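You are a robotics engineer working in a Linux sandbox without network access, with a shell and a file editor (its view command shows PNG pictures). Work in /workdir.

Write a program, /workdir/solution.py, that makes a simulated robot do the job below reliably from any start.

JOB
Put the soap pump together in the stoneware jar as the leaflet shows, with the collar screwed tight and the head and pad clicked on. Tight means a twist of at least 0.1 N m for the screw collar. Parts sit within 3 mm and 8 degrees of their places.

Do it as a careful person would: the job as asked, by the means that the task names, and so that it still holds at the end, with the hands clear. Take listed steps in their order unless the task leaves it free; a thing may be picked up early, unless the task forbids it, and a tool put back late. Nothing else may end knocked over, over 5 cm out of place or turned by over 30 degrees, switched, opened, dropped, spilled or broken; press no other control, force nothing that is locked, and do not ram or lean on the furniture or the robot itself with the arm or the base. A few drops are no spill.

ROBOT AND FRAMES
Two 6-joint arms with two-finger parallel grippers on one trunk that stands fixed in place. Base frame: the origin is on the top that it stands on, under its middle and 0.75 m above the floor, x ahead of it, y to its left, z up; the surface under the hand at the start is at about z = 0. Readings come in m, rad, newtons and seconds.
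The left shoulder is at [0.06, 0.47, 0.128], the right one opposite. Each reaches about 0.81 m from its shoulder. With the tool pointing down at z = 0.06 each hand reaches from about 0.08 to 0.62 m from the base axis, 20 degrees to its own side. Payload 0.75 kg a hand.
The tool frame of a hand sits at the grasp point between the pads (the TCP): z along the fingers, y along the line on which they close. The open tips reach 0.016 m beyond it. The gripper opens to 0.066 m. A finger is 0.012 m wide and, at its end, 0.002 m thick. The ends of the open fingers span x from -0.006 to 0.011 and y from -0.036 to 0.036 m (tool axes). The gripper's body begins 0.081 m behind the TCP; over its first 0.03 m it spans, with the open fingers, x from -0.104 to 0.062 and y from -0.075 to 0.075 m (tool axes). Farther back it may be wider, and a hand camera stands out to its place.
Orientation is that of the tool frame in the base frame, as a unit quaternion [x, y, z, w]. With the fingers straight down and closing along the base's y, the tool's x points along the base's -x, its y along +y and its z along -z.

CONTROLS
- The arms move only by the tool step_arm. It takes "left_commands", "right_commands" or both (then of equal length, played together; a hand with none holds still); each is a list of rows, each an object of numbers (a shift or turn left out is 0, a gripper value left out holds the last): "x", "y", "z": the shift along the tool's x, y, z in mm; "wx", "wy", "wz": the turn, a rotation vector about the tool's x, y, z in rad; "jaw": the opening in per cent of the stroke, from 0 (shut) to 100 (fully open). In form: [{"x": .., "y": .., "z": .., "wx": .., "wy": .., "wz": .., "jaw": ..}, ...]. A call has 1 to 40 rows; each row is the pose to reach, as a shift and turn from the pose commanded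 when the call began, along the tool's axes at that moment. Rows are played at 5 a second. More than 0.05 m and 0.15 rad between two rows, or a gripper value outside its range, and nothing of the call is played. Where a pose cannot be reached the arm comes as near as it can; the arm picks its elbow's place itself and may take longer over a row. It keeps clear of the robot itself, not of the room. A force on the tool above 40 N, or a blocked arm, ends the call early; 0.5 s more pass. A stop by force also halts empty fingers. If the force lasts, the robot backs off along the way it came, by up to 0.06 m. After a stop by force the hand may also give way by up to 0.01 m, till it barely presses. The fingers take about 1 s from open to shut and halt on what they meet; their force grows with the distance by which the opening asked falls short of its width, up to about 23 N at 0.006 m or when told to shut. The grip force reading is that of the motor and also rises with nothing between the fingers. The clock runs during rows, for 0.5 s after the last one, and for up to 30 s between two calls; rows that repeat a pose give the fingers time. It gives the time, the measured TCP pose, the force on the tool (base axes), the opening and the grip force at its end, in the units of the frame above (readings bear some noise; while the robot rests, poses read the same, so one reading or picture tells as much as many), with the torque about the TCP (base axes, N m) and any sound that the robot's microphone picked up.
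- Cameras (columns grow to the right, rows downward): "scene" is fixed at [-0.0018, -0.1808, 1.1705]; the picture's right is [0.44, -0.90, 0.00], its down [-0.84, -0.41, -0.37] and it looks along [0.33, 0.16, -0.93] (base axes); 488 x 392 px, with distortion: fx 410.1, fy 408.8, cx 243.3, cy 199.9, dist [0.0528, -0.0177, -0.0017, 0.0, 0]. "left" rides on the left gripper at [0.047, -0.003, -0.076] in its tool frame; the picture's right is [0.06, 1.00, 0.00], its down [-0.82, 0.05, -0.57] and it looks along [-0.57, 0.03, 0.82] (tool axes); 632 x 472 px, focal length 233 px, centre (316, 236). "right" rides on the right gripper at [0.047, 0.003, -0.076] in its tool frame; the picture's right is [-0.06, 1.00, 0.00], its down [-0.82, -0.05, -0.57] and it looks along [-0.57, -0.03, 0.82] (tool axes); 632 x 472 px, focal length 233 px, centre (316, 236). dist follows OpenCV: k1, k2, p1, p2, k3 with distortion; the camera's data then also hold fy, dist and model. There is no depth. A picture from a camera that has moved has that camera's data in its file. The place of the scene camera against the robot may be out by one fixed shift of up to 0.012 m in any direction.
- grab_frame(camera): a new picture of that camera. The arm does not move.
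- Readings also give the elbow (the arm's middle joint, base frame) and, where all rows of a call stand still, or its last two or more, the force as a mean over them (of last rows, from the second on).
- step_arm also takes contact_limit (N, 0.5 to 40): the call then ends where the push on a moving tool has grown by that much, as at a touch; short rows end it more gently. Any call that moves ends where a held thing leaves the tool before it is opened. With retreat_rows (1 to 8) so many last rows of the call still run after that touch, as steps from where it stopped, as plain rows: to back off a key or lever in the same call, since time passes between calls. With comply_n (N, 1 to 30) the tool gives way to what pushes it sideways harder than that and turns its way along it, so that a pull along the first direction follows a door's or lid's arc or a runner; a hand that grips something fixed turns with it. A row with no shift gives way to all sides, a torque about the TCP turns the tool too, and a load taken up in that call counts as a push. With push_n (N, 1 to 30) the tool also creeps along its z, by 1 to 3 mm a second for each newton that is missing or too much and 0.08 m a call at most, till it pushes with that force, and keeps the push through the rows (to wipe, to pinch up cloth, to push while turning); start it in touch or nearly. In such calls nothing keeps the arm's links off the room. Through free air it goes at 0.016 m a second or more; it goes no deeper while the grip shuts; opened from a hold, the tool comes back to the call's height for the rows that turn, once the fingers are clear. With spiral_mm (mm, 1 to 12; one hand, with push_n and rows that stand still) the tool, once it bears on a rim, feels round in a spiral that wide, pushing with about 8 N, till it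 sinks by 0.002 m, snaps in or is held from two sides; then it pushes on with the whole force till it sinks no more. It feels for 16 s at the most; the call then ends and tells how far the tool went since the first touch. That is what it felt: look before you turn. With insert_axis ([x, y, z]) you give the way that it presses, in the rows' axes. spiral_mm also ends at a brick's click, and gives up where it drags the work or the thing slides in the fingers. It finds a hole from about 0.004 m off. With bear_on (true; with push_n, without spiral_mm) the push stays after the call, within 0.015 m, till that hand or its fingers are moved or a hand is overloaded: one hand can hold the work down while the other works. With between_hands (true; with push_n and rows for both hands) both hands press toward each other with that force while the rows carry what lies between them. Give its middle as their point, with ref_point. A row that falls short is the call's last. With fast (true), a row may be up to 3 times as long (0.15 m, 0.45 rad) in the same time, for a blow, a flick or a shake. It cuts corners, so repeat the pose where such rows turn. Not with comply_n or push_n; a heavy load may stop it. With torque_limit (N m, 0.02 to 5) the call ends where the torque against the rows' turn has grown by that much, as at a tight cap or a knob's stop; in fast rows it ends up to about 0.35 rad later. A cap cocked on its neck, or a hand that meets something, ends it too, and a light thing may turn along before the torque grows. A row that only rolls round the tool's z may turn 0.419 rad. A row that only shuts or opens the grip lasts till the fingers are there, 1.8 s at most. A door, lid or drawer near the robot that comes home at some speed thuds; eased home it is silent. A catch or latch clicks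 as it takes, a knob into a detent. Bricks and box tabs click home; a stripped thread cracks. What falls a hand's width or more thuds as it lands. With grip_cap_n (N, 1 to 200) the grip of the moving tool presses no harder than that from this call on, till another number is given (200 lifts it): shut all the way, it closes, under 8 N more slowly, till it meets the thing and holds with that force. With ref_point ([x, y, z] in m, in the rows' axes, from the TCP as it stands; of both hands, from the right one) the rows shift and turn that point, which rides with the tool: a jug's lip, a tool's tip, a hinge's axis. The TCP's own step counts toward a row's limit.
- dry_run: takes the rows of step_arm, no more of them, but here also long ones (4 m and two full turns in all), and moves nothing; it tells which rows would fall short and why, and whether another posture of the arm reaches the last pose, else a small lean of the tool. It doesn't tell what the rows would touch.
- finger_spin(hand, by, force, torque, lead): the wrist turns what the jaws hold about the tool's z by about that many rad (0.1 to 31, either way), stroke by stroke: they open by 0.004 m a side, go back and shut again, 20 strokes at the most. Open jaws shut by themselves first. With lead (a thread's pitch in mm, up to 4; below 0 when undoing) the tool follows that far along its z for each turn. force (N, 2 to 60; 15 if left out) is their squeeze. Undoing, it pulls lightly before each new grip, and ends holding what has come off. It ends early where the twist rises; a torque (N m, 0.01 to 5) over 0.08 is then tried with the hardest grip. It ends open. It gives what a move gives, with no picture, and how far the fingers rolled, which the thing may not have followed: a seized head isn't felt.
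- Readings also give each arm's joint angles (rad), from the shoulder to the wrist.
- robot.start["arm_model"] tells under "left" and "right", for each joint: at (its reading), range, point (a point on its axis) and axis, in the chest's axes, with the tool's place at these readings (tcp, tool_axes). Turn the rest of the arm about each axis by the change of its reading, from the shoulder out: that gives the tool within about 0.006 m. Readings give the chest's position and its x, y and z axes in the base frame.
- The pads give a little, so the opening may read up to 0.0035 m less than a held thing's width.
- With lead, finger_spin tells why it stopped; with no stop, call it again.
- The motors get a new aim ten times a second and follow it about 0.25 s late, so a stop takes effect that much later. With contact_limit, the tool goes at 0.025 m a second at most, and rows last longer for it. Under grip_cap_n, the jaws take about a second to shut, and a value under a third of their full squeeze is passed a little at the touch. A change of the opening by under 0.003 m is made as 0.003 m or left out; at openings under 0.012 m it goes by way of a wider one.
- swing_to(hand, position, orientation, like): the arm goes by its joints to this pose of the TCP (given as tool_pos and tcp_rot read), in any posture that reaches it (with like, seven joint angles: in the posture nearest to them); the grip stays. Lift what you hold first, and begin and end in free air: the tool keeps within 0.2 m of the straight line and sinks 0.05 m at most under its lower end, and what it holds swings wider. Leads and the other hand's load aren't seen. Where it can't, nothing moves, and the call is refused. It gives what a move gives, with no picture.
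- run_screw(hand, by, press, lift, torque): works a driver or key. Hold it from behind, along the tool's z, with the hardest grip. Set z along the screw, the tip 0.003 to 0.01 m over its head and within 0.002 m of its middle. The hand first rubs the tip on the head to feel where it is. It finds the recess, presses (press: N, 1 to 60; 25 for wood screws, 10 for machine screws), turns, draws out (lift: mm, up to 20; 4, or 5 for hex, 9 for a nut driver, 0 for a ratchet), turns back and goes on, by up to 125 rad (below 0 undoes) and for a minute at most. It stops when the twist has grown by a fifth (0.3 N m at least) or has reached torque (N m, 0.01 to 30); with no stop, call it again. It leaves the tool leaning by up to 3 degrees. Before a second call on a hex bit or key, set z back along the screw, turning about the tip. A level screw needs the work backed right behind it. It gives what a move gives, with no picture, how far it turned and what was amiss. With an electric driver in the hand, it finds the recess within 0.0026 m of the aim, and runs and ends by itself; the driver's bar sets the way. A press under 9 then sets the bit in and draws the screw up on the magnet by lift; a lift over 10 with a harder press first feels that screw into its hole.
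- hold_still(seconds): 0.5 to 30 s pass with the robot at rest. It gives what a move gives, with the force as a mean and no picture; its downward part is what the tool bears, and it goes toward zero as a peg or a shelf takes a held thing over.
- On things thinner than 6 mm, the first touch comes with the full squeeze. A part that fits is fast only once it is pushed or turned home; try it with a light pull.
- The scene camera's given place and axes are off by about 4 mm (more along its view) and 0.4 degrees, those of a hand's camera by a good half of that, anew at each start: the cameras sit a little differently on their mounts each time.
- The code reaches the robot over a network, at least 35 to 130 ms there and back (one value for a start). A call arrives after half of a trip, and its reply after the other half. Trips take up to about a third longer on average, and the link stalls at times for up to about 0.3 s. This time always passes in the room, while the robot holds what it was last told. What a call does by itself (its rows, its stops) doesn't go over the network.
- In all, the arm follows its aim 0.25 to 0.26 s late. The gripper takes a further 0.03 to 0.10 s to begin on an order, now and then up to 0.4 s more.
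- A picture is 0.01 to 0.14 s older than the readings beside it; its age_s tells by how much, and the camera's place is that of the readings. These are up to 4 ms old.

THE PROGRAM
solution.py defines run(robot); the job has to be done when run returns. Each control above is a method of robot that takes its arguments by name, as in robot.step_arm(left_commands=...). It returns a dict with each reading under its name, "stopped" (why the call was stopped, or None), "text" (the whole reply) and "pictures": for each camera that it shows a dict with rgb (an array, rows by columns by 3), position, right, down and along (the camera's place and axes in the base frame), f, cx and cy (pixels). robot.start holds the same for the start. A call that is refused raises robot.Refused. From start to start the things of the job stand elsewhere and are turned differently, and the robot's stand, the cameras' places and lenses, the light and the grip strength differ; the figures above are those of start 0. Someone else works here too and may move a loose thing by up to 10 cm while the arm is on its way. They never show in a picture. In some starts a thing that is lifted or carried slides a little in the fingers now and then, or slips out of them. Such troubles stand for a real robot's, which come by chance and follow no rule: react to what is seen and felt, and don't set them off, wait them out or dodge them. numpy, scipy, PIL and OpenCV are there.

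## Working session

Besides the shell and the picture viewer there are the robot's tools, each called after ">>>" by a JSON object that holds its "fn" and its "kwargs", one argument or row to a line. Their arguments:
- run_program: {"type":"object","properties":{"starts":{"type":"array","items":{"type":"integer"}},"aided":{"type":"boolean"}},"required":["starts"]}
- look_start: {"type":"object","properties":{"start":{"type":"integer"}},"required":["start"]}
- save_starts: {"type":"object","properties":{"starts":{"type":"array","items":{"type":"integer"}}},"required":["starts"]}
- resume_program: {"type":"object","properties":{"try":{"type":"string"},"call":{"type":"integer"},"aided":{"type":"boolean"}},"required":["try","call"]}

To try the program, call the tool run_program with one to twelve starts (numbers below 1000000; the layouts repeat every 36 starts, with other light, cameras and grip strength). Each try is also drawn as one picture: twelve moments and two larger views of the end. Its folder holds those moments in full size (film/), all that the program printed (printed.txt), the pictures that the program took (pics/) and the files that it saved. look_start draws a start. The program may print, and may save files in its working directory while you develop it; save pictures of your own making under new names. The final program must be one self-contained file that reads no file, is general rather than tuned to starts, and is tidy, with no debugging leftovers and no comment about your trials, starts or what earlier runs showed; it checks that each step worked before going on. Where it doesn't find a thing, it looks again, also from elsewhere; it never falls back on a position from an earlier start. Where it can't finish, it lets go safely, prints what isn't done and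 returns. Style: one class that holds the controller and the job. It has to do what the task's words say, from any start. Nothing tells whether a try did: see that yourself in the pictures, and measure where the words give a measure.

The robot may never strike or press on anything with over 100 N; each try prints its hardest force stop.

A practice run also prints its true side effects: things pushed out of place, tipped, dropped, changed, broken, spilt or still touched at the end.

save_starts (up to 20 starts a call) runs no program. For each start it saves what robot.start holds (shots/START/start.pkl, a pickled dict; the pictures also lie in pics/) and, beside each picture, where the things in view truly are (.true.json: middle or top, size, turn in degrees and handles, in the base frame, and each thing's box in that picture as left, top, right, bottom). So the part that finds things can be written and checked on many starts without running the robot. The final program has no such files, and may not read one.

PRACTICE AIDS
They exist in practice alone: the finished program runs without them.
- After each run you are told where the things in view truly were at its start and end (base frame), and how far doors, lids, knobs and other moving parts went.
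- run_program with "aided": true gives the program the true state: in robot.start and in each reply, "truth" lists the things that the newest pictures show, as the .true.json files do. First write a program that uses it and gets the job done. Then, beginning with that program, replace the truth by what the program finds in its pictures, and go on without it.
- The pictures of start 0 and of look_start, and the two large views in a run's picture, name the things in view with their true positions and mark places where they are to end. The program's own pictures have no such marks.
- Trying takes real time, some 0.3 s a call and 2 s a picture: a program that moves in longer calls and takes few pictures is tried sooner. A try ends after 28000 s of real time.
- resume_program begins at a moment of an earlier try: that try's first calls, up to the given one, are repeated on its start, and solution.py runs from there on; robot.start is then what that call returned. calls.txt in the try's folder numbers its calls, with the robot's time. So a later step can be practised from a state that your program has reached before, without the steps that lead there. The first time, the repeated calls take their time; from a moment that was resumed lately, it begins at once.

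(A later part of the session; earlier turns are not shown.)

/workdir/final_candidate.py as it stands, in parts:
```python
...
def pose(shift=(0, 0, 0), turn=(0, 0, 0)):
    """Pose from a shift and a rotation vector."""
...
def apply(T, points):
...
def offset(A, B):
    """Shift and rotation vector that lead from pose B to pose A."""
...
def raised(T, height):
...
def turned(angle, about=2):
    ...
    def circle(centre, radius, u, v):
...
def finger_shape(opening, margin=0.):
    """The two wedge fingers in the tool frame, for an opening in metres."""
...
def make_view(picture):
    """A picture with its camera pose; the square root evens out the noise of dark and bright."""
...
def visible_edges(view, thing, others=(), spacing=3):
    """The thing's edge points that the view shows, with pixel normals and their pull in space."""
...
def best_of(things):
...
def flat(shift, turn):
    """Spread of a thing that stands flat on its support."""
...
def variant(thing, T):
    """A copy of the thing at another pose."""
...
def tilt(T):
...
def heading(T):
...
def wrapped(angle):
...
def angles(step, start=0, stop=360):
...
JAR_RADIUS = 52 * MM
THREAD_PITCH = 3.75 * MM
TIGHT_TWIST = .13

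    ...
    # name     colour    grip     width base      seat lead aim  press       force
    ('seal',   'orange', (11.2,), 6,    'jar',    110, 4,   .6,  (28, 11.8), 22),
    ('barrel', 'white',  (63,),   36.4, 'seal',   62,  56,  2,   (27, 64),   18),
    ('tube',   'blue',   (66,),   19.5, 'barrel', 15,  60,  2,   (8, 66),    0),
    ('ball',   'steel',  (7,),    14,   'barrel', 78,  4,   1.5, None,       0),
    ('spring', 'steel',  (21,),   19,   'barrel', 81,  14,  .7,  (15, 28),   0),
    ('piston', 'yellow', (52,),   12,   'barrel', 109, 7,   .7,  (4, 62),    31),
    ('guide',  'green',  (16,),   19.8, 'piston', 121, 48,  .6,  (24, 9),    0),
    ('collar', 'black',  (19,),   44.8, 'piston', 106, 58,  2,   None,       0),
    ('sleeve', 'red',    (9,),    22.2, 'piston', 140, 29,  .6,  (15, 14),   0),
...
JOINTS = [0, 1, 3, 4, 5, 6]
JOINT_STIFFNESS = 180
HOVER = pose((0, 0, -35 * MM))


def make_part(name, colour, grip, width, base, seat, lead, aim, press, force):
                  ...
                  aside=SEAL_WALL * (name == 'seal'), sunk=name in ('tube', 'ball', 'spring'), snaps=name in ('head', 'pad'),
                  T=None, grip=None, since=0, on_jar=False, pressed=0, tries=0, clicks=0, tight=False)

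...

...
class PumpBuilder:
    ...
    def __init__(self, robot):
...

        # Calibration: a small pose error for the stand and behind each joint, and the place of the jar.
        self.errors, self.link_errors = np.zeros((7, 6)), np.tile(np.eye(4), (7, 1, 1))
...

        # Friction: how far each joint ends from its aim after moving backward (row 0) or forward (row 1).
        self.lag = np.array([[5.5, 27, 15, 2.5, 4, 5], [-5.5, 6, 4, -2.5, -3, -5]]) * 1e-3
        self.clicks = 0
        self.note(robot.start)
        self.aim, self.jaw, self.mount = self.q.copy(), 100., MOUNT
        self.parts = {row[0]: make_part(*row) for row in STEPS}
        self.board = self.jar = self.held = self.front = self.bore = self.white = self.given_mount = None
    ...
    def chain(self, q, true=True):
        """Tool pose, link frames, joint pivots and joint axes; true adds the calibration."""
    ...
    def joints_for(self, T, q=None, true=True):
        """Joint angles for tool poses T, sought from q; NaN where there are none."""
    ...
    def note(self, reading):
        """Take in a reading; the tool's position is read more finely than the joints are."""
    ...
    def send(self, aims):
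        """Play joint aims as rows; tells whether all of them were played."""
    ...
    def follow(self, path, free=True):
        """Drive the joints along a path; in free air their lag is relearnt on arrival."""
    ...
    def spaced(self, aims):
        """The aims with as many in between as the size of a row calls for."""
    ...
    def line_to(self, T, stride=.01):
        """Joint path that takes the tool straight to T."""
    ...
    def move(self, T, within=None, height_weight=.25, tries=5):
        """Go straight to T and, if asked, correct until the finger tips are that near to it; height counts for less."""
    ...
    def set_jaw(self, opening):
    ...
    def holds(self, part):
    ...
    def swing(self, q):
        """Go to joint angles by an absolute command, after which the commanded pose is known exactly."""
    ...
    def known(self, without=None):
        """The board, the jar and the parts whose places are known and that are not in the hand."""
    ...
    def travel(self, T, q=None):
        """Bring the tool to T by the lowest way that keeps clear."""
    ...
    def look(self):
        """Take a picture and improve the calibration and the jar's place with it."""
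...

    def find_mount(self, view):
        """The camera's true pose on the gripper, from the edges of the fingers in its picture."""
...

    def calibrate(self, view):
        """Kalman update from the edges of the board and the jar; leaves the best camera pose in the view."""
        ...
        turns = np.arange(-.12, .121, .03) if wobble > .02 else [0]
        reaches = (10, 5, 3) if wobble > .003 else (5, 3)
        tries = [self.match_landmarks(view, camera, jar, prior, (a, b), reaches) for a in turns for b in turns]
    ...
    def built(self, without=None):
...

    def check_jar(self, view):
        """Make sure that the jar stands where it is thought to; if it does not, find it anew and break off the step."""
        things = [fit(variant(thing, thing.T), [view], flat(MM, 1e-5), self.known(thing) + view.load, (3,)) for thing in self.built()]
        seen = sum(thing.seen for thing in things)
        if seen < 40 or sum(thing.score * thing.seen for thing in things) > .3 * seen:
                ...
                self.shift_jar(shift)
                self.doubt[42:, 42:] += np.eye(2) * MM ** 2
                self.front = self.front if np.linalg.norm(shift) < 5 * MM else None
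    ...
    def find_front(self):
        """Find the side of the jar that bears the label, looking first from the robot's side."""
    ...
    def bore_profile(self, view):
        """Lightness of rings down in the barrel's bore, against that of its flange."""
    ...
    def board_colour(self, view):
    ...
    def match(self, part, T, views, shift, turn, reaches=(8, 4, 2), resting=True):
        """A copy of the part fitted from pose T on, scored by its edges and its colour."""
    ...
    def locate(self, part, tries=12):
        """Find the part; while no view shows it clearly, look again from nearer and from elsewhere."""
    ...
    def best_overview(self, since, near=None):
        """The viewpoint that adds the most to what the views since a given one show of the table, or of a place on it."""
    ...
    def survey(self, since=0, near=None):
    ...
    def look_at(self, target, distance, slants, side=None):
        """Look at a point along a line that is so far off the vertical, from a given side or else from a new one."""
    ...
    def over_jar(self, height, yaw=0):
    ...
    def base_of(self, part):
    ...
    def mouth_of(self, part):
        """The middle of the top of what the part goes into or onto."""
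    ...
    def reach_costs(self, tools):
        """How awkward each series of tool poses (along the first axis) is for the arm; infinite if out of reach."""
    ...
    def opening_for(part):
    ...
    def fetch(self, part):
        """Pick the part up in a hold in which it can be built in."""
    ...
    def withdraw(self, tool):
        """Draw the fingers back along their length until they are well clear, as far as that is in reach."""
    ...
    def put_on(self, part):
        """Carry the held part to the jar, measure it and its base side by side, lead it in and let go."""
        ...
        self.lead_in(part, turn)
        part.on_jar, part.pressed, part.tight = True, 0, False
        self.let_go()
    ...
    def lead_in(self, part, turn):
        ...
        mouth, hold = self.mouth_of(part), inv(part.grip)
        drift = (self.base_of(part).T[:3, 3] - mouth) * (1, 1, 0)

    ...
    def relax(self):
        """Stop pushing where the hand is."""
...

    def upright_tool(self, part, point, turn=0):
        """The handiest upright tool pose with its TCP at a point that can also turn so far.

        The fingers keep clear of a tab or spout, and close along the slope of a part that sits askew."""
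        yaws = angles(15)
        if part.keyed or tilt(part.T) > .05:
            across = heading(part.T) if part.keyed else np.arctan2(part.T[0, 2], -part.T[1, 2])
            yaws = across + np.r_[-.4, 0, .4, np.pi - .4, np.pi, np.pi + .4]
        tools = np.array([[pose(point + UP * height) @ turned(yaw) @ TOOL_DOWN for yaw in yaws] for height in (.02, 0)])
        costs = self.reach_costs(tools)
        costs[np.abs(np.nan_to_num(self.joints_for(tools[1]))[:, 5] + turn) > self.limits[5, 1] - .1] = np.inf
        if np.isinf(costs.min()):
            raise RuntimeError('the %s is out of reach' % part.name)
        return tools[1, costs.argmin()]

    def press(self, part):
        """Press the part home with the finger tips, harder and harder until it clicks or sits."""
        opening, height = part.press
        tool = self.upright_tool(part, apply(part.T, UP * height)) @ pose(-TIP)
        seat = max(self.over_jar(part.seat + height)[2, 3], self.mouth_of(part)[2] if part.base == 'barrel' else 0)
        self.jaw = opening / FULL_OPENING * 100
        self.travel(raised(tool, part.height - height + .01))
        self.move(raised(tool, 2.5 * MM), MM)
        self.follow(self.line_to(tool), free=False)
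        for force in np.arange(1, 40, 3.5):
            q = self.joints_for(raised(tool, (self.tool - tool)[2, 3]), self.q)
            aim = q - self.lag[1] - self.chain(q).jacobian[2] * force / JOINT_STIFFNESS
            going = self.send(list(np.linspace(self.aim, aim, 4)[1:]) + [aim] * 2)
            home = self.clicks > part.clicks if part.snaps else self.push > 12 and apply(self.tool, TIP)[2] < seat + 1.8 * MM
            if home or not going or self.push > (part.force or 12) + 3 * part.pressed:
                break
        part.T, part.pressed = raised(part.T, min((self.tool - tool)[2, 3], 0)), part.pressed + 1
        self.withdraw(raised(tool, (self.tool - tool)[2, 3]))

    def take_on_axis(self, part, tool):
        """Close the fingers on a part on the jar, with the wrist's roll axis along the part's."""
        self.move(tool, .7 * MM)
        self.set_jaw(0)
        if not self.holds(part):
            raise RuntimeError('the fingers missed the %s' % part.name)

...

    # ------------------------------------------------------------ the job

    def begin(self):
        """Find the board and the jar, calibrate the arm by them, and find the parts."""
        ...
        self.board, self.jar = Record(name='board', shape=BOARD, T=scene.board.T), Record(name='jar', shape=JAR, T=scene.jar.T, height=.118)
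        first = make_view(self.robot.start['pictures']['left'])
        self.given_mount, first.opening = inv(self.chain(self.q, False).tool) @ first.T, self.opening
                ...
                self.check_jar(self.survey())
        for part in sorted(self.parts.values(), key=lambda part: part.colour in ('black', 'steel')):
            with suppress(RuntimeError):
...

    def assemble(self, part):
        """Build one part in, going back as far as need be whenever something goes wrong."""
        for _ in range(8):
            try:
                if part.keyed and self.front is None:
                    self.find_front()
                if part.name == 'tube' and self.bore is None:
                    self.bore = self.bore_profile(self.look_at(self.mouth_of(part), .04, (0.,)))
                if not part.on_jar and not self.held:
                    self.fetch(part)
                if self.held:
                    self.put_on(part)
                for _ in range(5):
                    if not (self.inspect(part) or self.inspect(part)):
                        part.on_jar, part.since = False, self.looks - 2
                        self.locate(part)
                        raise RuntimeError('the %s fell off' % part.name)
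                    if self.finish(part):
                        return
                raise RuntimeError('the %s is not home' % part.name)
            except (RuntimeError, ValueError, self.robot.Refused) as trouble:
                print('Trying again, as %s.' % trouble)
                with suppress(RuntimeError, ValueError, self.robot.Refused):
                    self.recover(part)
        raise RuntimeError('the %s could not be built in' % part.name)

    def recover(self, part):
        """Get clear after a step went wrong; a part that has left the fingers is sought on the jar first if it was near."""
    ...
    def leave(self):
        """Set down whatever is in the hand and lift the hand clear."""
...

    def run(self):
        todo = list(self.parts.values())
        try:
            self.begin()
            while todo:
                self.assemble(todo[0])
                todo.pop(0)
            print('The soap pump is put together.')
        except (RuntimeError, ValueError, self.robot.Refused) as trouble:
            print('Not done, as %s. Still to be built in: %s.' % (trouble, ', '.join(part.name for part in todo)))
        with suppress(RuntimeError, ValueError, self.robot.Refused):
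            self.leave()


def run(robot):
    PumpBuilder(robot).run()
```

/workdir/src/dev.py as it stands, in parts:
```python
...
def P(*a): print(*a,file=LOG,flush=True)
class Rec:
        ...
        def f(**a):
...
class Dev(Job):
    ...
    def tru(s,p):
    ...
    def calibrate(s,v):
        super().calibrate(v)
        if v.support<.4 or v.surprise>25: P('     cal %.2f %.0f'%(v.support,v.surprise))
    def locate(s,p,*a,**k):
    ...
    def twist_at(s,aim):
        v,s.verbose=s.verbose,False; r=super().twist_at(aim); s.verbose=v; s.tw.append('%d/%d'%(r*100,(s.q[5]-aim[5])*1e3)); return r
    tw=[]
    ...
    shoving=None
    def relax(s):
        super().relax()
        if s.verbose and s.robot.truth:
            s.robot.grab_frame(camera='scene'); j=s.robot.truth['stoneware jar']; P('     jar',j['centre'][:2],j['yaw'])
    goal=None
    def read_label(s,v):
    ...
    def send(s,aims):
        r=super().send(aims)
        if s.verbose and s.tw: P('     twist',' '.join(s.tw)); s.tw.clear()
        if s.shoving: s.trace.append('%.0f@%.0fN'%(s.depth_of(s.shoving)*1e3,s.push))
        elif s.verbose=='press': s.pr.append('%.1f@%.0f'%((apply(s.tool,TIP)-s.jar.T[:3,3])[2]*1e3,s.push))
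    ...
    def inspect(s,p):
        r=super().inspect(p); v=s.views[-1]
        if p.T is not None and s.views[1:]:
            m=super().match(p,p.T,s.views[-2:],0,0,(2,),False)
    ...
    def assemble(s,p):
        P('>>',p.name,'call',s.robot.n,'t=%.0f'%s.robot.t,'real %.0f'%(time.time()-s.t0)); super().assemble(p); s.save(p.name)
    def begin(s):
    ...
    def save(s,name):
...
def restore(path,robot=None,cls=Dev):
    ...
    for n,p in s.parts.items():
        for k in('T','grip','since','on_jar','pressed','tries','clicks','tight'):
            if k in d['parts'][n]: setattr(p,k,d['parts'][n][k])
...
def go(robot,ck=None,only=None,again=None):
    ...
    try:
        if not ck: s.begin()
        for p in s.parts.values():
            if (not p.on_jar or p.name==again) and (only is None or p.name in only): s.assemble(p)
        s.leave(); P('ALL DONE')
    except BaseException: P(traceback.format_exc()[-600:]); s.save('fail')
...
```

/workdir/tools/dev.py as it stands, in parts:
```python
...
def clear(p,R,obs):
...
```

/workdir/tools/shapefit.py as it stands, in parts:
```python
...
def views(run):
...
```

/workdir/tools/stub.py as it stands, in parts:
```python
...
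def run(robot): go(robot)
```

```bash
cd /workdir; export OMP_NUM_THREADS=1 OPENBLAS_NUM_THREADS=1; cat > tools/mount.py <<'E'
import sys,pickle; sys.path.insert(0,'src')
from dev import *
for r in ('025_start1','025_start29','026_start5','026_start12'):
    s=restore('runs/%s/ck_piston.pkl'%r)
    print(r,'given-MOUNT',offset(s.given_mount,MOUNT)[:3]*1e3,'mount-MOUNT',offset(s.mount,MOUNT)[:3]*1e3,np.degrees(offset(s.mount,MOUNT)[3:]))
    for v in s.views[-9:]:
        if v.load: continue
        m=s.find_mount(v); v.T=m; f=fit(Record(shape=finger_shape(v.opening),T=np.eye(4)),[v],[1e-6]*6,reaches=(2,))
        print('   open %.1f'%(v.opening*1e3),offset(m,MOUNT)[:3]*1e3,np.degrees(offset(m,MOUNT)[3:]),'%.2f %d'%(f.score,f.seen))
E
python tools/mount.py
```

```text
025_start1 given-MOUNT [ 1.7 -0.3 -0.3] mount-MOUNT [-0.6  0.8  6.4] [-0.2  0.1  0.1]
   open 31.0 [-0.6  0.5  6.3] [-0.3 -0.  -0.1] 0.80 196
   open 65.9 [-0.5  0.7  6.2] [-0.3  0.1  0.1] 0.79 196
   open 23.7 [-0.6  0.5  6. ] [-0.3 -0.  -0. ] 0.72 196
   open 24.6 [-0.5  0.8  5.2] [-0.1  0.1  0. ] 0.63 194
   open 65.9 [-0.6  1.   6.1] [-0.2  0.1  0.3] 0.78 196
   open 3.5 [-2.2  1.1  9. ] [-0.1  0.2  0.2] 0.71 206
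   open 65.9 [-0.5  1.3  5.9] [-0.1  0.   0.3] 0.63 196
025_start29 given-MOUNT [ 0.8  0.5 -0.5] mount-MOUNT [-1.2  0.3  0.2] [-0.2  0.  -0. ]
   open 30.9 [-1.5  0.5  0.4] [-0.2  0.1  0. ] 0.83 188
   open 65.9 [-1.3  0.3  0.2] [-0.3  0.  -0. ] 0.84 186
   open 23.7 [-1.5 -0.   0.4] [-0.3  0.  -0.2] 0.87 188
   open 23.6 [-1.4  0.4 -0.3] [-0.1  0.1 -0.2] 0.75 186
   open 66.0 [-1.3  0.6 -0. ] [-0.1  0.   0. ] 0.71 186
   open 4.6 [-2.2  0.6  1.7] [-0.1  0.   0. ] 0.81 187
   open 66.0 [-1.3  0.5  0.3] [-0.1 -0.   0. ] 0.84 186
026_start5 given-MOUNT [ 1.6 -0.6 -0.3] mount-MOUNT [ 5.3  0.  -2.2] [-0.   0.1  0.2]
   open 65.6 [ 3.7 -1.3  1.1] [ 0.1  0.4 -0.3] 0.80 180
   open 15.1 [ 3.5 -1.   1.2] [ 0.2  0.3 -0.2] 0.70 182
   open 65.8 [ 3.7 -1.7  1.4] [-0.1  0.3 -0.4] 0.85 182
   open 24.2 [ 3.7 -1.6  1.3] [-0.   0.2 -0.4] 0.73 182
   open 24.5 [ 3.5 -1.2  1.2] [ 0.   0.4 -0.2] 0.65 182
   open 66.0 [ 3.8 -1.1  1.3] [ 0.   0.2 -0.1] 0.80 182
   open 4.8 [ 2.3 -0.6  3.6] [0.2 0.4 0.1] 0.68 188
   open 65.4 [ 3.9 -0.9  0.9] [ 0.2  0.3 -0. ] 0.54 180Traceback (most recent call last):
  File "/workdir/tools/mount.py", line 4, in <module>
    s=restore('runs/%s/ck_piston.pkl'%r)
  File "/workdir/src/dev.py", line 119, in restore
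    n,d,t=pickle.load(open(path,'rb')); s=object.__new__(cls); s.__dict__.update(d); s.t0=time.time()
                      ~~~~^^^^^^^^^^^
FileNotFoundError: [Errno 2] No such file or directory: 'runs/026_start12/ck_piston.pkl'
```

```bash
cd /workdir; export OMP_NUM_THREADS=1 OPENBLAS_NUM_THREADS=1; cat > tools/mount2.py <<'E'
import sys,pickle; sys.path.insert(0,'src')
from dev import *
s=restore('runs/026_start5/ck_begin.pkl')
st=pickle.load(open('shots/5/start.pkl','rb'))
v=make_view(st['pictures']['left']); v.opening=st['left_finger_gap']; v.T=MOUNT
ims=[]
R=[]
for depth in (-.009,-.006,-.003, 0,.003, .006,.009):
  for side in (-.003, 0, .003):
    for x in (-.003,0,.003):
        f=fit(Record(shape=finger_shape(v.opening), T=pose(MOUNT[:3, 2] * depth + (x, side, 0))), [v], [.005] * 3 + [.004] * 3, reaches=(25, 12, 6, 3))
        R.append((f.score,offset(inv(f.T)@MOUNT,MOUNT)[:3]*1e3,f))
R.sort(key=lambda r:-r[0])
for r in R[::4]: print('%.2f'%r[0],r[1])
for T in (s.mount,inv(R[0][2].T)@MOUNT):
    v.T=T; im=cv2.resize(v.rgb,None,fx=2,fy=2,interpolation=cv2.INTER_CUBIC)
    for p in visible_edges(v,Record(shape=finger_shape(v.opening),T=np.eye(4))).pixels: cv2.circle(im,tuple(np.round(p*2+.5).astype(int)),1,(255,0,255),-1)
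    ims.append(im[440:])
cv2.imwrite('view/m.png',np.vstack(ims)[...,::-1])
E
python tools/mount2.py
```

```text
0.75 [ 4.  -1.3  1.3]
0.74 [ 4.  -1.3  1.4]
0.67 [ 5.3  0.  -2.1]
0.67 [ 5.3  0.  -2.1]
0.67 [ 5.3  0.1 -2.2]
0.65 [-0.1 -5.4 12.9]
0.63 [ 6.6  1.2 -5.9]
0.62 [ 6.6  1.3 -5.9]
0.62 [ 6.7  1.3 -6.2]
0.61 [ 6.7  1.3 -6.2]
0.61 [ 6.7  1.4 -6.4]
0.61 [ 6.7  1.4 -6.3]
0.60 [ 7.   1.6 -7. ]
0.36 [-1.4 -3.4  3.1]
0.30 [-2.7 -3.8 -4.4]
0.20 [-7.  -0.6 -3.6]
```

View /workdir/view/m.png

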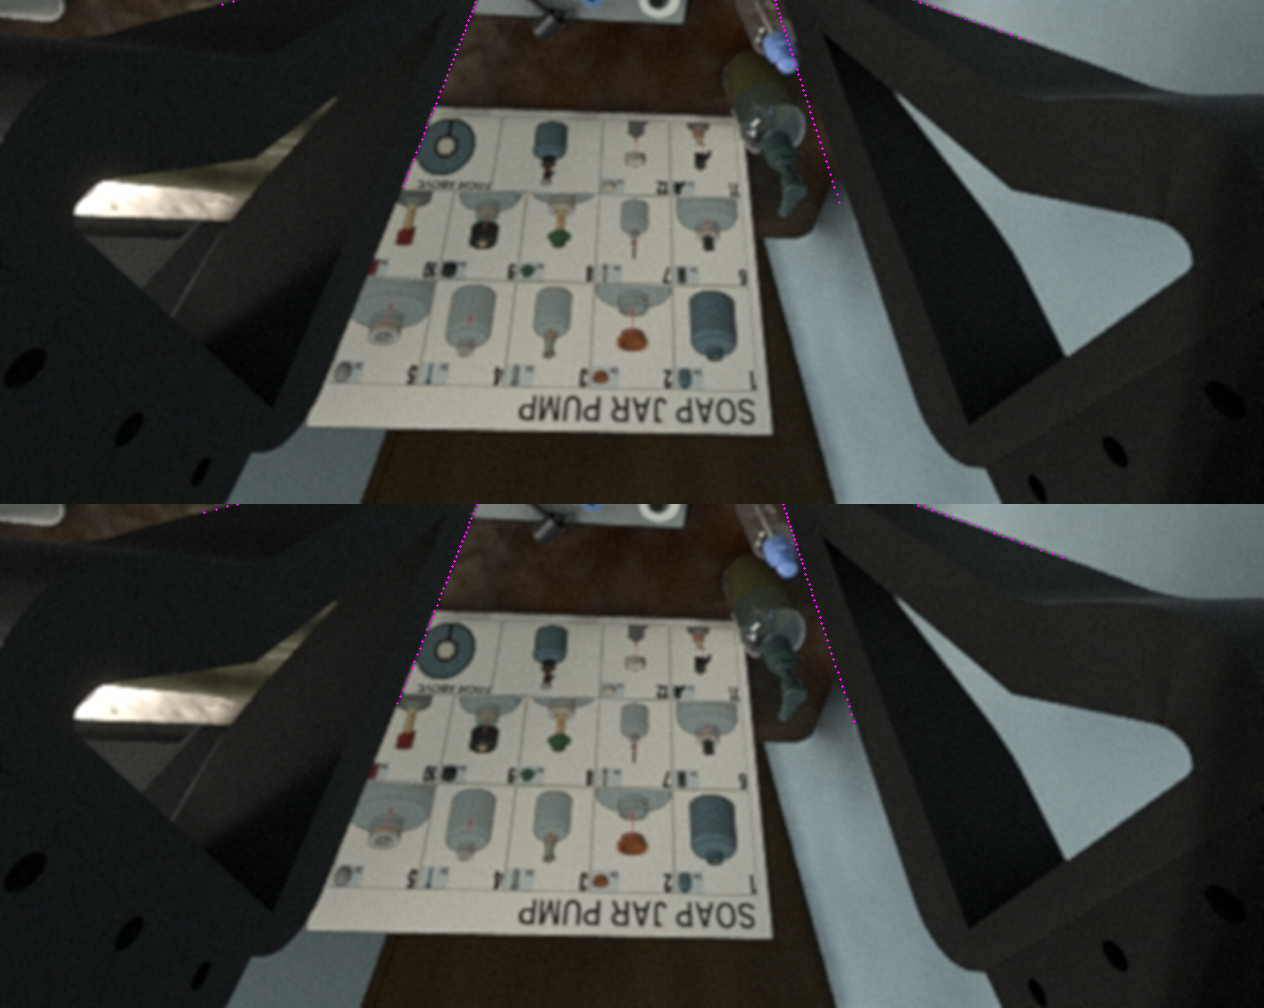

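```bash
cd /workdir; export OMP_NUM_THREADS=1 OPENBLAS_NUM_THREADS=1; python - <<'E'
import pickle,sys,glob,os
sys.path.insert(0,'src')
import geom
for r in ('025_start1','025_start29','026_start5'):
    for f in sorted(glob.glob('runs/%s/ck_*.pkl'%r),key=os.path.getmtime)[-8:]:
        n,d,t=pickle.load(open(f,'rb'))
        print(f[5:],n,[(k[:6],t[k]['yaw'],t[k]['foot_top_z'][0]) for k in('stoneware jar','piston','lock sleeve','spout head') if k in t])
E
for r in 025_start1 025_start29; do sed -n '/>> sleeve/,$p' runs/$r/log.txt | grep -v "^     tip" | cut -c1-200 | head -24; done
```

```text
025_start1/ck_trouble558.pkl 558 [('stonew', -108.0, 0.007), ('piston', -80.0, 0.116), ('lock s', -106.0, 0.147), ('spout ', -105.0, 0.161)]
025_start1/ck_trouble615.pkl 615 [('stonew', -108.0, 0.007), ('piston', -80.0, 0.116), ('lock s', -106.0, 0.147), ('spout ', -105.0, 0.161)]
025_start1/ck_trouble672.pkl 672 [('stonew', -108.0, 0.007), ('piston', -80.0, 0.116), ('lock s', -106.0, 0.147), ('spout ', -105.0, 0.161)]
025_start1/ck_trouble730.pkl 730 [('stonew', -108.0, 0.007), ('piston', -80.0, 0.116), ('lock s', -106.0, 0.147), ('spout ', -105.0, 0.161)]
025_start1/ck_trouble787.pkl 787 [('stonew', -108.0, 0.007), ('piston', -79.0, 0.116), ('lock s', -106.0, 0.147), ('spout ', -104.0, 0.161)]
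025_start1/ck_trouble844.pkl 844 [('stonew', -108.0, 0.007), ('piston', -79.0, 0.116), ('lock s', -106.0, 0.147), ('spout ', -104.0, 0.161)]
025_start1/ck_trouble903.pkl 903 [('stonew', -108.0, 0.007), ('piston', -79.0, 0.116), ('lock s', -107.0, 0.147), ('spout ', -104.0, 0.161)]
025_start1/ck_fail.pkl 905 [('stonew', -108.0, 0.007), ('piston', -79.0, 0.116), ('lock s', -107.0, 0.147), ('spout ', -104.0, 0.161)]
025_start29/ck_trouble625.pkl 625 [('stonew', -96.0, 0.007), ('piston', 5.0, 0.116), ('lock s', -101.0, 0.147), ('spout ', -93.0, 0.16)]
025_start29/ck_trouble681.pkl 681 [('stonew', -96.0, 0.007), ('piston', 2.0, 0.116), ('lock s', -105.0, 0.147), ('spout ', -96.0, 0.16)]
025_start29/ck_trouble739.pkl 739 [('stonew', -96.0, 0.007), ('piston', 1.0, 0.116), ('lock s', -104.0, 0.147), ('spout ', -97.0, 0.161)]
025_start29/ck_trouble796.pkl 796 [('stonew', -96.0, 0.007), ('piston', 1.0, 0.116), ('lock s', -104.0, 0.147), ('spout ', -97.0, 0.161)]
025_start29/ck_trouble854.pkl 854 [('stonew', -96.0, 0.007), ('piston', 2.0, 0.116), ('lock s', -103.0, 0.147), ('spout ', -96.0, 0.161)]
025_start29/ck_trouble911.pkl 911 [('stonew', -96.0, 0.007), ('piston', 2.0, 0.116), ('lock s', -102.0, 0.147), ('spout ', -96.0, 0.161)]
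025_start29/ck_trouble968.pkl 968 [('stonew', -96.0, 0.007), ('piston', 3.0, 0.116), ('lock s', -102.0, 0.147), ('spout ', -95.0, 0.161)]
025_start29/ck_fail.pkl 970 [('stonew', -96.0, 0.007), ('piston', 3.0, 0.116), ('lock s', -102.0, 0.147), ('spout ', -95.0, 0.161)]
026_start5/ck_trouble474.pkl 474 [('stonew', -90.0, 0.007), ('piston', -89.0, 0.116), ('lock s', 146.0, 0.007), ('spout ', -131.0, -0.001)]
026_start5/ck_trouble626.pkl 626 [('stonew', 88.0, 0.007), ('piston', 90.0, 0.116), ('lock s', 146.0, 0.007), ('spout ', -131.0, -0.001)]
026_start5/ck_trouble670.pkl 670 [('stonew', 47.0, 0.007), ('piston', 49.0, 0.116), ('lock s', 146.0, 0.007), ('spout ', -131.0, -0.001)]
026_start5/ck_collar.pkl 675 [('stonew', 47.0, 0.007), ('piston', 49.0, 0.116), ('lock s', 146.0, 0.007), ('spout ', -131.0, -0.001)]
026_start5/ck_front.pkl 700 [('stonew', 47.0, 0.007), ('piston', 49.0, 0.116), ('lock s', 146.0, 0.007), ('spout ', -131.0, -0.001)]
026_start5/ck_sleeve.pkl 733 [('stonew', 47.0, 0.007), ('piston', 49.0, 0.116), ('lock s', 43.0, 0.147), ('spout ', -131.0, -0.001)]
026_start5/ck_head.pkl 778 [('stonew', 47.0, 0.007), ('piston', 49.0, 0.116), ('lock s', 45.0, 0.147), ('spout ', 50.0, 0.161)]
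026_start5/ck_pad.pkl 812 [('stonew', 47.0, 0.007), ('piston', 49.0, 0.116), ('lock s', 45.0, 0.147), ('spout ', 50.0, 0.16)]
>> sleeve call 378 t=810 real 1555
     label 163 0.86
  front 163 TRUE -107.0
== ck front 381
  plan sleeve lean -15 slant 16 
  confirm sleeve True [ 0.2 -0.1 -0.6] tilt 0 0.64+0.77
  grasp gap 20.8 [ 0.5  0.  -0.5] call 387
  in hand [ 0.4 -0.1  0.2] [ 0  0 -2] 0.52
  mouth [ -1.5   0.  171.7] 0.69 call 389
  led (-0.3 0.6) (-0.5 1.2) (-0.4 0.9) (-0.1 0.5) 4/4 11/9 13/14 19/19 24/24 30/29
  inspect sleeve True [ -1.2   0.5 140.1] tilt 1 yaw 162 0.60+0.56 n222 TRUE c[-7.  3.] foot 140 tilt 0 yaw -108.0
== ck sleeve 404
>> head call 404 t=870 real 1647
  plan head lean 75 slant 23 
  confirm head True [ 1.6  0.2 -1.5] tilt 90 0.45+0.50
  plan head lean 75 slant 19 
  confirm head True [ 0.3 -0.   0.4] tilt 89 0.44+0.63
  grasp gap 22.7 [1.2 0.  1.1] call 416
  in hand [1.3 0.5 1.1] [ 2 -3 -2] 0.53
  mouth [ -1.5  -0.  170.9] 0.45 call 419
  led (0.2 -0.2) (-0.5 0.6) (1.3 -0.2) (-1.0 0.5) (0.3 0.2) 2/2
     shove [-0.1 -0.4 -2.8] turn [-0.5 -0.1  0.1] F [ 0.5 -1.1  5. ] T [-0.1  0.  -0.1] lag [-3 -7 -6 10  8 -9] gap 22.4
     shove [ 0.1 -0.9 -3.3] turn [-0.5 -0.   0.1] F [-2.4 -0.3  6.8] T [-0.1 -0.1  0.1] lag [-1 -9 -8 19 11 -8] gap 22.4
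     shove [-0.1 -0.7 -6.2] turn [-0.2  0.1 -0.1] F [-0.6 -1.   7.7] T [0.  0.  0.1] lag [  0  -7 -10  22  14  -8] gap 22.4
>> sleeve call 445 t=1114 real 1786
     label 174 0.89
  front 174 TRUE -97.0
== ck front 448
  plan sleeve lean 15 slant 12 
  confirm sleeve True [ 0.3  0.2 -0.5] tilt 25 0.79+0.78
  grasp gap 20.5 [-0.2  0.  -0.7] call 456
  in hand [-0.1  0.3 -1.1] [-2 -2  2] 0.56
  mouth [ -0.1  -0.9 171.4] 0.70 call 459
  led (0.1 0.0) (0.2 -0.2) 4/4 10/9 14/14 19/19 24/24 29/29
  inspect sleeve True [  0.9   0.5 140.6] tilt 1 yaw 174 0.70+0.64 n155 TRUE c[-5.  1.] foot 140 tilt 0 yaw -97.0
== ck sleeve 472
>> head call 472 t=1176 real 1888
  plan head lean 60 slant 22 
  confirm head True [ 0.  -0.8  0.3] tilt 72 0.52+0.47
  grasp gap 22.6 [ 0.9  0.  -0.6] call 480
  in hand [0.2 0.1 0.3] [-1  1  1] 0.54
  mouth [  0.5  -0.1 171.4] 0.58 call 483
  led (0.7 -0.0) (-1.1 1.8) (-0.2 -1.6) (-0.5 0.6) (-0.8 0.5) (0.5 -1.8) 3/3
     shove [ 0.5 -0.4 -5.5] turn [-0.  -0.1  0. ] F [-0.1 -0.5  2.9] T [ 0.   0.  -0.1] lag [  2   4   8   4 -12  -5] gap 22.6
     shove [ 0.6 -0.2 -6.9] turn [-0.2 -0.3  0.1] F [ 1.2 -1.4  4.7] T [0.1 0.1 0. ] lag [ 0  3  3  1 -9 -4] gap 22.6
     shove [ 0.2  0.1 -9.3] turn [-0.  -0.3 -0.2] F [ 1.1 -1.5  4.6] T [0.1 0.  0. ] lag [  1   1   5  -5 -11  -3] gap 22.6
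     shove [  0.4  -0.1 -12. ] turn [ 0.2 -0.3 -0.1] F [0.2 0.1 5.6] T [-0.  -0.1 -0.1] lag [  1   1   5 -12 -10  -3] gap 22.6
     shove [  0.2  -0.  -12.8] turn [-0.  -0.5  0. ] F [ 2.3 -2.4  9. ] T [ 0.1 -0.  -0.1] lag [  1   0   2 -20  -7  -3] gap 22.6
```

```bash
cd /workdir; cp -r src src_026; python - <<'E'
import sys; sys.path.insert(0,'tools'); from ed import *
# ---- mount from all survey views
cut(A,"        # Calibration: a small pose","        # Friction:","")
sub(A,"""        self.clicks = 0
        self.note(robot.start)
""","""        self.clicks = 0
        self.begin_calibration()
        self.note(robot.start)
""")
cut(A,"    def find_mount(self, view):","    def calibrate(self, view):",'''    def find_mount(self, views):
        """The camera's true pose on the gripper, from the edges of the open fingers in its pictures."""
        views = [Record(**{**vars(view), 'T': MOUNT, 'hand': []}) for view in views]
        shape = finger_shape(np.mean([view.opening for view in views]))
        tries = [fit(Record(shape=shape, T=pose(shift * MM)), views, [.005] * 3 + [.002] * 3, reaches=(12, 6, 3))
                 for shift in np.mgrid[-3:4:3, -2:3:2, -8:9:4].reshape(3, -1).T]
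        return inv(best_of(tries).T) @ MOUNT

    def begin_calibration(self):
        """The unknowns: a small pose error for the stand and behind each joint, and the place of the jar."""
        self.errors, self.link_errors = np.zeros((7, 6)), np.tile(np.eye(4), (7, 1, 1))
        self.doubt = np.diag(np.r_[[.015, .015, .008, .01, .01, .03], ([.0005] * 3 + [.0015] * 3) * 6, .01, .01] ** 2)
        for i, (axis, sigma) in enumerate(zip(self.axes, (.02, .01, .01, .04, .04, .04))):
            self.doubt[6 * i + 9:6 * i + 12, 6 * i + 9:6 * i + 12] += np.outer(axis, axis) * sigma ** 2

    def doubt_jar(self, shift):
        self.doubt[42:, 42:] += np.eye(2) * shift ** 2

''')
sub(A,"reaches = (10, 5, 3) if wobble > .003 else (5, 3)","reaches = (10, 5, 3) if wobble > .003 or doubt[6, 6] > MM ** 2 else (5, 3)")
sub(F,"self.doubt[42:, 42:] += np.eye(2) * MM ** 2","self.doubt_jar(MM)")
cut(J,"        first = make_view(self.robot.start['pictures']['left'])","        for part in sorted(self.parts.values(), key","""        self.given_mount = inv(self.chain(self.q, False).tool) @ make_view(self.robot.start['pictures']['left']).T
        self.swing(self.best_overview(0)[1])
        for _ in range(7):
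            with suppress(RuntimeError):
                self.survey()
        self.mount, self.jar.T = self.find_mount(self.views), scene.jar.T
        self.begin_calibration()
        for view in self.views:
            self.calibrate(view)
        self.white = self.board_colour(self.views[0])
        with suppress(RuntimeError):
            self.check_jar(self.views[-1])
""")
# ---- check_jar leaves the part that is being inspected out
sub(F,"def check_jar(self, view):","def check_jar(self, view, without=None):")
sub(F,"""        things = [fit(variant(thing, thing.T), [view], flat(MM, 1e-5), self.known(thing) + view.load, (3,)) for thing in self.built()]""",
"""        things = [fit(variant(thing, thing.T), [view], flat(MM, 1e-5), self.known(thing) + view.load, (3,))
                  for thing in self.built(without)]""")
# ---- steps
sub(Pp,"110, 4,   .6,  (28, 11.8), 22)","110, 4,   .6,  (27, 11.8), 22)")
sub(Pp,"15,  60,  2,   (8, 66),    0)","15,  60,  2,   None,       0)")
sub(Pp,"81,  14,  .7,  (15, 28),   0)","81,  14,  .7,  None,       0)")
sub(Pp,"106, 58,  2,   None,       0)","106, 57,  1.5, None,       0)")
sub(Pp,"pressed=0, tries=0,","pressed=0, turns=0, tries=0,")
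sub(J,"drift = (self.base_of(part).T[:3, 3] - mouth) * (1, 1, 0)","drift = (self.jar.T[:3, 3] - mouth) * (1, 1, 0)")
sub(J,"part.on_jar, part.pressed, part.tight = True, 0, False","part.on_jar, part.pressed, part.turns, part.tight = True, 0, 0, False")
cut(J,"    def upright_tool(self","    # ------------------------------------------------------------ the job",'''    def upright_tool(self, part, point, turn=0):
        """The handiest upright tool pose with its TCP at a point that can also turn so far.

        The fingers keep clear of a tab or spout, and close along the slope of a part that sits askew."""
        yaws = angles(15)
        if part.keyed or tilt(part.T) > .05:
            across = heading(part.T) if part.keyed else np.arctan2(part.T[0, 2], -part.T[1, 2])
            yaws = across + np.r_[-.3, 0, .3, np.pi - .3, np.pi, np.pi + .3]
        tools = np.array([[pose(point + UP * height) @ turned(yaw) @ TOOL_DOWN for yaw in yaws] for height in (.02, 0)])
        costs = self.reach_costs(tools) + .1 * self.random.random(len(yaws)) * (part.pressed > 0)
        costs[np.abs(np.nan_to_num(self.joints_for(tools[1]))[:, 5] + turn) > self.limits[5, 1] - .1] = np.inf
        if np.isinf(costs.min()):
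            raise RuntimeError('the %s is out of reach' % part.name)
        return tools[1, costs.argmin()]

    def bearing_down(self, start, force):
        """Aim at which the hand bears down with about a force, where it has got to on the vertical through joint angles start."""
        tool = self.chain(start).tool
        q = self.joints_for(raised(tool, (self.tool - tool)[2, 3]), start)
        jacobian = self.chain(q).jacobian
        way = np.clip(np.linalg.solve(jacobian, -np.eye(6)[2]), -1, 1)
        return q - self.lag.mean(0) - way * (self.lag[1] - self.lag[0]) / 2 - jacobian[2] * force / JOINT_STIFFNESS

    def press(self, part):
        """Press the part home with the finger tips, harder and harder until it clicks or sits."""
        opening, height = part.press
        tool = self.upright_tool(part, apply(part.T, UP * height)) @ pose(-TIP)
        seat = self.over_jar(part.seat + height)[2, 3] + (1.8 - 3 * part.pressed) * MM
        self.jaw = opening / FULL_OPENING * 100
        self.travel(raised(tool, part.height - height + .01))
        self.move(raised(tool, 2.5 * MM), MM)
        self.follow(path := self.line_to(tool), free=False)
        for force in np.arange(3, 40, 3.5):
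            aim = self.bearing_down(path[-1], force)
            going = self.send(list(np.linspace(self.aim, aim, 4)[1:]) + [aim] * 2)
            home = self.clicks > part.clicks if part.snaps else self.push > 12 and apply(self.tool, TIP)[2] < seat
            if home or not going or self.push > (part.force or 12) + 2 * min(part.pressed, 2):
                break
        part.T, part.pressed = raised(part.T, min((self.tool - tool)[2, 3], 0)), part.pressed + 1
        self.withdraw(raised(tool, (self.tool - tool)[2, 3]))

    def take_on_axis(self, part, tool):
        """Close the fingers on a part on the jar, with the wrist's roll axis along the part's."""
        self.move(tool, .7 * MM)
        self.set_jaw(0)
        if not self.holds(part):
            raise RuntimeError('the fingers missed the %s' % part.name)

    def rolled(self, aim, roll):
        """The aim with the wrist's last joint led to a roll."""
        return np.r_[aim[:5], roll - self.lag[int(roll > self.q[5]), 5]]

    def twist_at(self, aim):
        """Turn on to an aim; gives the torque that then acts against turning clockwise."""
        if not self.send(self.spaced([aim])):
            raise RuntimeError('the wrist was stopped: %s' % self.reading['stopped'])
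        return self.reading['left_ft_torque'][2]

    def around_collar(self, part, roll=None):
        """Joint angles at which the fingers stand around the collar; left free, the roll lets them set it upright."""
        q = self.joints_for(self.upright_tool(part, np.r_[self.jar.T[:2, 3], part.T[2, 3] + .014 + TIP[2]]))
        q[5] = roll or (WIDEST_ROLL - (WIDEST_ROLL - q[5]) % np.pi if tilt(part.T) > .05 else WIDEST_ROLL)
        return q

    def screw(self, part):
        """Turn the collar down stroke by stroke, seeing each time where the jar stands, until it is tight."""
        opening, q = self.opening_for(part) + 4 * MM, self.around_collar(part)
        self.jaw = opening / FULL_OPENING * 100
        self.travel(raised(self.chain(q + np.eye(6)[5] * .2).tool, .055))
        free = [self.twist_at(self.rolled(self.aim, roll)) for roll in self.q[5] - .1 * np.arange(1, 6)]
        for _ in range(5):
            self.follow(self.line_to(self.chain(q).tool) if abs(q[5] - self.q[5]) < 1 else [q])
            self.check_jar(self.look(), part)
            q = self.around_collar(part, q[5])
            self.take_on_axis(part, self.chain(q).tool)
            height, part.tight = self.tool[2, 3], self.stroke(q, free)
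            part.T = self.over_jar(max((part.T - self.jar.T)[2, 3] + self.tool[2, 3] - height, part.seat))
            self.relax()
            self.set_jaw(opening)
            self.doubt_jar(2 * MM)
            if part.tight:
                break
            q = self.around_collar(part, WIDEST_ROLL)
        self.withdraw(self.tool)

    def stroke(self, start, free):
        """Turn on in small steps, bearing down so that the jar stays put; tells whether the twist rose well over the free ones."""
        roll, rises = self.q[5], 0
        while roll > .1 - WIDEST_ROLL - rises and rises < 2:
            roll -= .05 if rises else .2
            twist = self.twist_at(self.rolled(self.bearing_down(start, 5), roll))
            rises = rises + 1 if twist > np.median(free) + TIGHT_TWIST else 0
            free += [twist] * (not rises)
        return rises > 0

    def turn_to_front(self, part):
        """Take the sleeve or the head from above and turn it to the jar's front; the sleeve is taken low, clear of the head."""
        angle, opening = wrapped(self.front - heading(part.T)), self.opening_for(part)
        tool = self.upright_tool(part, apply(part.T, UP * ((-3 if part.name == 'sleeve' else 19) * MM + TIP[2])), angle)
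        top = max(apply(thing.T, UP * thing.height)[2] for thing in self.built())
        self.jaw = opening / FULL_OPENING * 100
        self.travel(raised(tool, top + .01 - apply(tool, TIP)[2]))
        self.take_on_axis(part, tool)
        start, aim = self.q[5], self.rolled(self.q - self.lag.mean(0), self.q[5] + angle)
        self.send(self.spaced([aim]) + [aim])
        part.T, part.turns = part.T @ turned(self.q[5] - start), part.turns + 1
        self.relax()
        self.set_jaw(opening)
        self.withdraw(self.tool)

    # ------------------------------------------------------------ checking

    def inspect(self, part):
        """Look at the part on the jar from two sides and note its pose; tells whether it is there."""
        seat = pose(np.r_[self.base_of(part).T[:2, 3], self.over_jar(part.seat)[2, 3]]) @ turned(heading(part.T))
        if part.sunk:
            bore = self.look_into_barrel()
            shown = np.abs(bore - self.bore).max() > .15
            part.T, self.bore = seat, bore if shown else self.bore
            return shown
        views = [self.look(), self.look_at(apply(seat, UP * part.height), .04, (.6, -.6))]
        self.check_jar(views[1], part)
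        starts = [raised(seat, rise) for rise in np.linspace(0, np.clip((part.T - seat)[2, 3], 0, .06), 4)]
        lean = min(MM / part.height, .05)
        guess = best_of(self.match(part, T, views, (.5 * MM, .5 * MM, 2.5 * MM), (lean, lean, .1), (6, 3, 2), False) for T in starts)
        shown = guess.edges > .35 and guess.contrast > .12 and guess.edges + guess.contrast > .62
        part.T = guess.T if shown else part.T
        return shown

    def look_into_barrel(self):
        view = self.look_at(self.mouth_of(self.parts['tube']), .04, (0.,))
        self.check_jar(view)
        return self.bore_profile(view)

    def fell_off(self, part):
        """Tells whether the part, which is not seen on the jar, lies on the table."""
        placed, part.on_jar, part.since = part.T, False, self.looks - 2
        with suppress(RuntimeError):
            self.locate(part, 6)
            return True
        part.T, part.on_jar = placed, True
        return False

    def finish(self, part):
        """Do the next thing that the part needs after it is set on the jar; tells whether it needed nothing more."""
        rise = part.T[2, 3] - self.over_jar(part.seat)[2, 3]
        if part.snaps:
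            home = self.clicks > part.clicks or part.pressed > 1 and rise < 1.2 * MM
        else:
            home = rise < 2.5 * MM and (not part.force or part.pressed > (tilt(part.T) > .07))
        if part.keyed and abs(wrapped(self.front - heading(part.T))) > np.radians(3 + min(part.turns, 2)):
            self.turn_to_front(part)
        elif part.name == 'collar' and not (home and part.tight):
            self.screw(part)
        elif not home:
            self.press(part)
        else:
            return True
        return False

''')
cut(J,"    def assemble(self, part):","    def recover(self, part):",'''    def assemble(self, part):
        """Build one part in, going back as far as need be whenever something goes wrong; tells whether it was seen to be home."""
        for _ in range(8):
            try:
                if part.keyed and self.front is None:
                    self.find_front()
                if part.sunk and self.bore is None:
                    self.bore = self.look_into_barrel()
                if not part.on_jar and not self.held:
                    self.fetch(part)
                if self.held:
                    self.put_on(part)
                for _ in range(6):
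                    seen = self.inspect(part) or self.inspect(part)
                    if not seen and self.fell_off(part):
                        raise RuntimeError('the %s fell off' % part.name)
                    if self.finish(part):
                        return seen
                return False
            except (RuntimeError, ValueError, self.robot.Refused) as trouble:
                print('Trying again, as %s.' % trouble)
                with suppress(RuntimeError, ValueError, self.robot.Refused):
                    self.recover(part)
        raise RuntimeError('the %s could not be built in' % part.name)

''')
cut(J,"    def run(self):",None,'''    def run(self):
        """The sleeve and the head are gone over a second time, as turning the one may take the other along."""
        names = list(self.parts)
        done = dict.fromkeys(names, False)
        try:
            self.begin()
            for name in names[:-1] + names[-3:]:
                done[name] = self.assemble(self.parts[name])
        except (RuntimeError, ValueError, self.robot.Refused) as trouble:
            print('Giving up, as %s.' % trouble)
        with suppress(RuntimeError, ValueError, self.robot.Refused):
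            self.leave()
        left = [name for name in names if not done[name]]
        print('Not done, or not seen to be home: %s.' % ', '.join(left) if left else 'The soap pump is put together.')
''')
sub(Pp,"THREAD_PITCH = 3.75 * MM\n","")
sub(Pp,"JOINT_STIFFNESS = 180\n","JOINT_STIFFNESS = 180\nWIDEST_ROLL = 2.4\n")
E
grep -n "rolling\|twists_along\|THREAD" src/*.py
```

```text
(no output)
```

```bash
cd /workdir; export OMP_NUM_THREADS=1 OPENBLAS_NUM_THREADS=1; python - <<'E'
import sys; sys.path.insert(0,'tools'); from ed import *
sub(D,"s.tw.append('%d/%d'%(r*100,(s.q[5]-aim[5])*1e3))","s.tw.append('%d/%d'%(r*100,s.push))")
sub(D,"""    def relax(s):
        super().relax()
        if s.verbose and s.robot.truth:
            s.robot.grab_frame(camera='scene'); j=s.robot.truth['stoneware jar']; P('     jar',j['centre'][:2],j['yaw'])
""","""    def stroke(s,q,free):
        z=s.tool[2,3]; s.tw.clear(); off=(s.tool-s.jar.T)[:2,3]*1e3; r=super().stroke(q,free); t=' '.join(s.tw); s.tw.clear(); j=c=None
        if s.robot.truth: s.robot.grab_frame(camera='scene'); j=s.robot.truth['stoneware jar']; c=s.tru(s.parts['collar'])
        P('     stroke',off,t,'| sank %.1f free %.2f'%((z-s.tool[2,3])*1e3,np.median(free)),j and (j['centre'][:2],j['yaw']),c); return r
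    def find_mount(s,views):
        m=super().find_mount(views); P('  mount',offset(m,MOUNT)[:3]*1e3); return m
    def fell_off(s,p):
        r=super().fell_off(p); P('!! not seen; fell off:',r); return r
""")
sub(D,"        if s.verbose and s.tw: P('     twist',' '.join(s.tw)); s.tw.clear()\n","")
sub(D,"super().assemble(p); s.save(p.name)","r=super().assemble(p); s.save(p.name); return r")
sub(D,"'pressed','tries'","'pressed','turns','tries'")
sub(D,"""        if not ck: s.begin()
        for p in s.parts.values():
            if (not p.on_jar or p.name==again) and (only is None or p.name in only): s.assemble(p)
        s.leave(); P('ALL DONE')""","""        if not ck and only is None: s.run()
        else:
            if not ck: s.begin()
            for n in only: s.assemble(s.parts[n])
        P('FINAL',' | '.join('%s %s'%(p.name,s.tru(p)[5:]) for p in s.parts.values()),'jar',s.robot.truth.get('stoneware jar',{}).get('yaw'))""")
sub(D,"if p.T is not None and s.views[1:]:","if p.T is not None and not p.sunk:")
sub(D,"if v.support<.4 or v.surprise>25: P(","if (v.support<.4 or v.surprise>25) and s.white is not None: P(")
E
cat > tools/mount3.py <<'E'
import sys,pickle,time; sys.path.insert(0,'src')
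from dev import *
for r in ('025_start1','025_start29','026_start5','026_start12'):
    s=restore('runs/%s/ck_begin.pkl'%r); t=time.time(); V=[v for v in s.views if v.opening>.06][:7]
    m=s.find_mount(V); print(r,len(V),time.time()-t); s.mount=m; s.begin_calibration()
    for v in V: s.calibrate(v); print('%.2f/%.0f'%(v.support,v.surprise),end=' ')
    print(time.time()-t)
E
python tools/mount3.py
```

```text
  mount [-0.5  0.7  6.1]
025_start1 7 1.7883470058441162
0.62/1 0.63/2 0.61/1 0.61/0 0.62/3 0.66/0 0.60/2 5.1624884605407715
  mount [-1.3  0.3  0. ]
025_start29 7 1.5179133415222168
0.63/1 0.66/0 0.62/1 0.65/1 0.67/0 0.64/0 0.70/0 5.076883554458618
  mount [ 3.8 -1.4  1.2]
026_start5 7 1.6055576801300049
0.61/4 0.60/2 0.59/2 0.61/2 0.60/2 0.66/1 0.60/0 5.075966835021973
  mount [ 2.3  1.2 -2.2]
026_start12 7 1.5563876628875732
0.69/2 0.66/2 0.64/4 0.69/0 0.66/0 0.70/1 0.72/0 4.92552924156189
```

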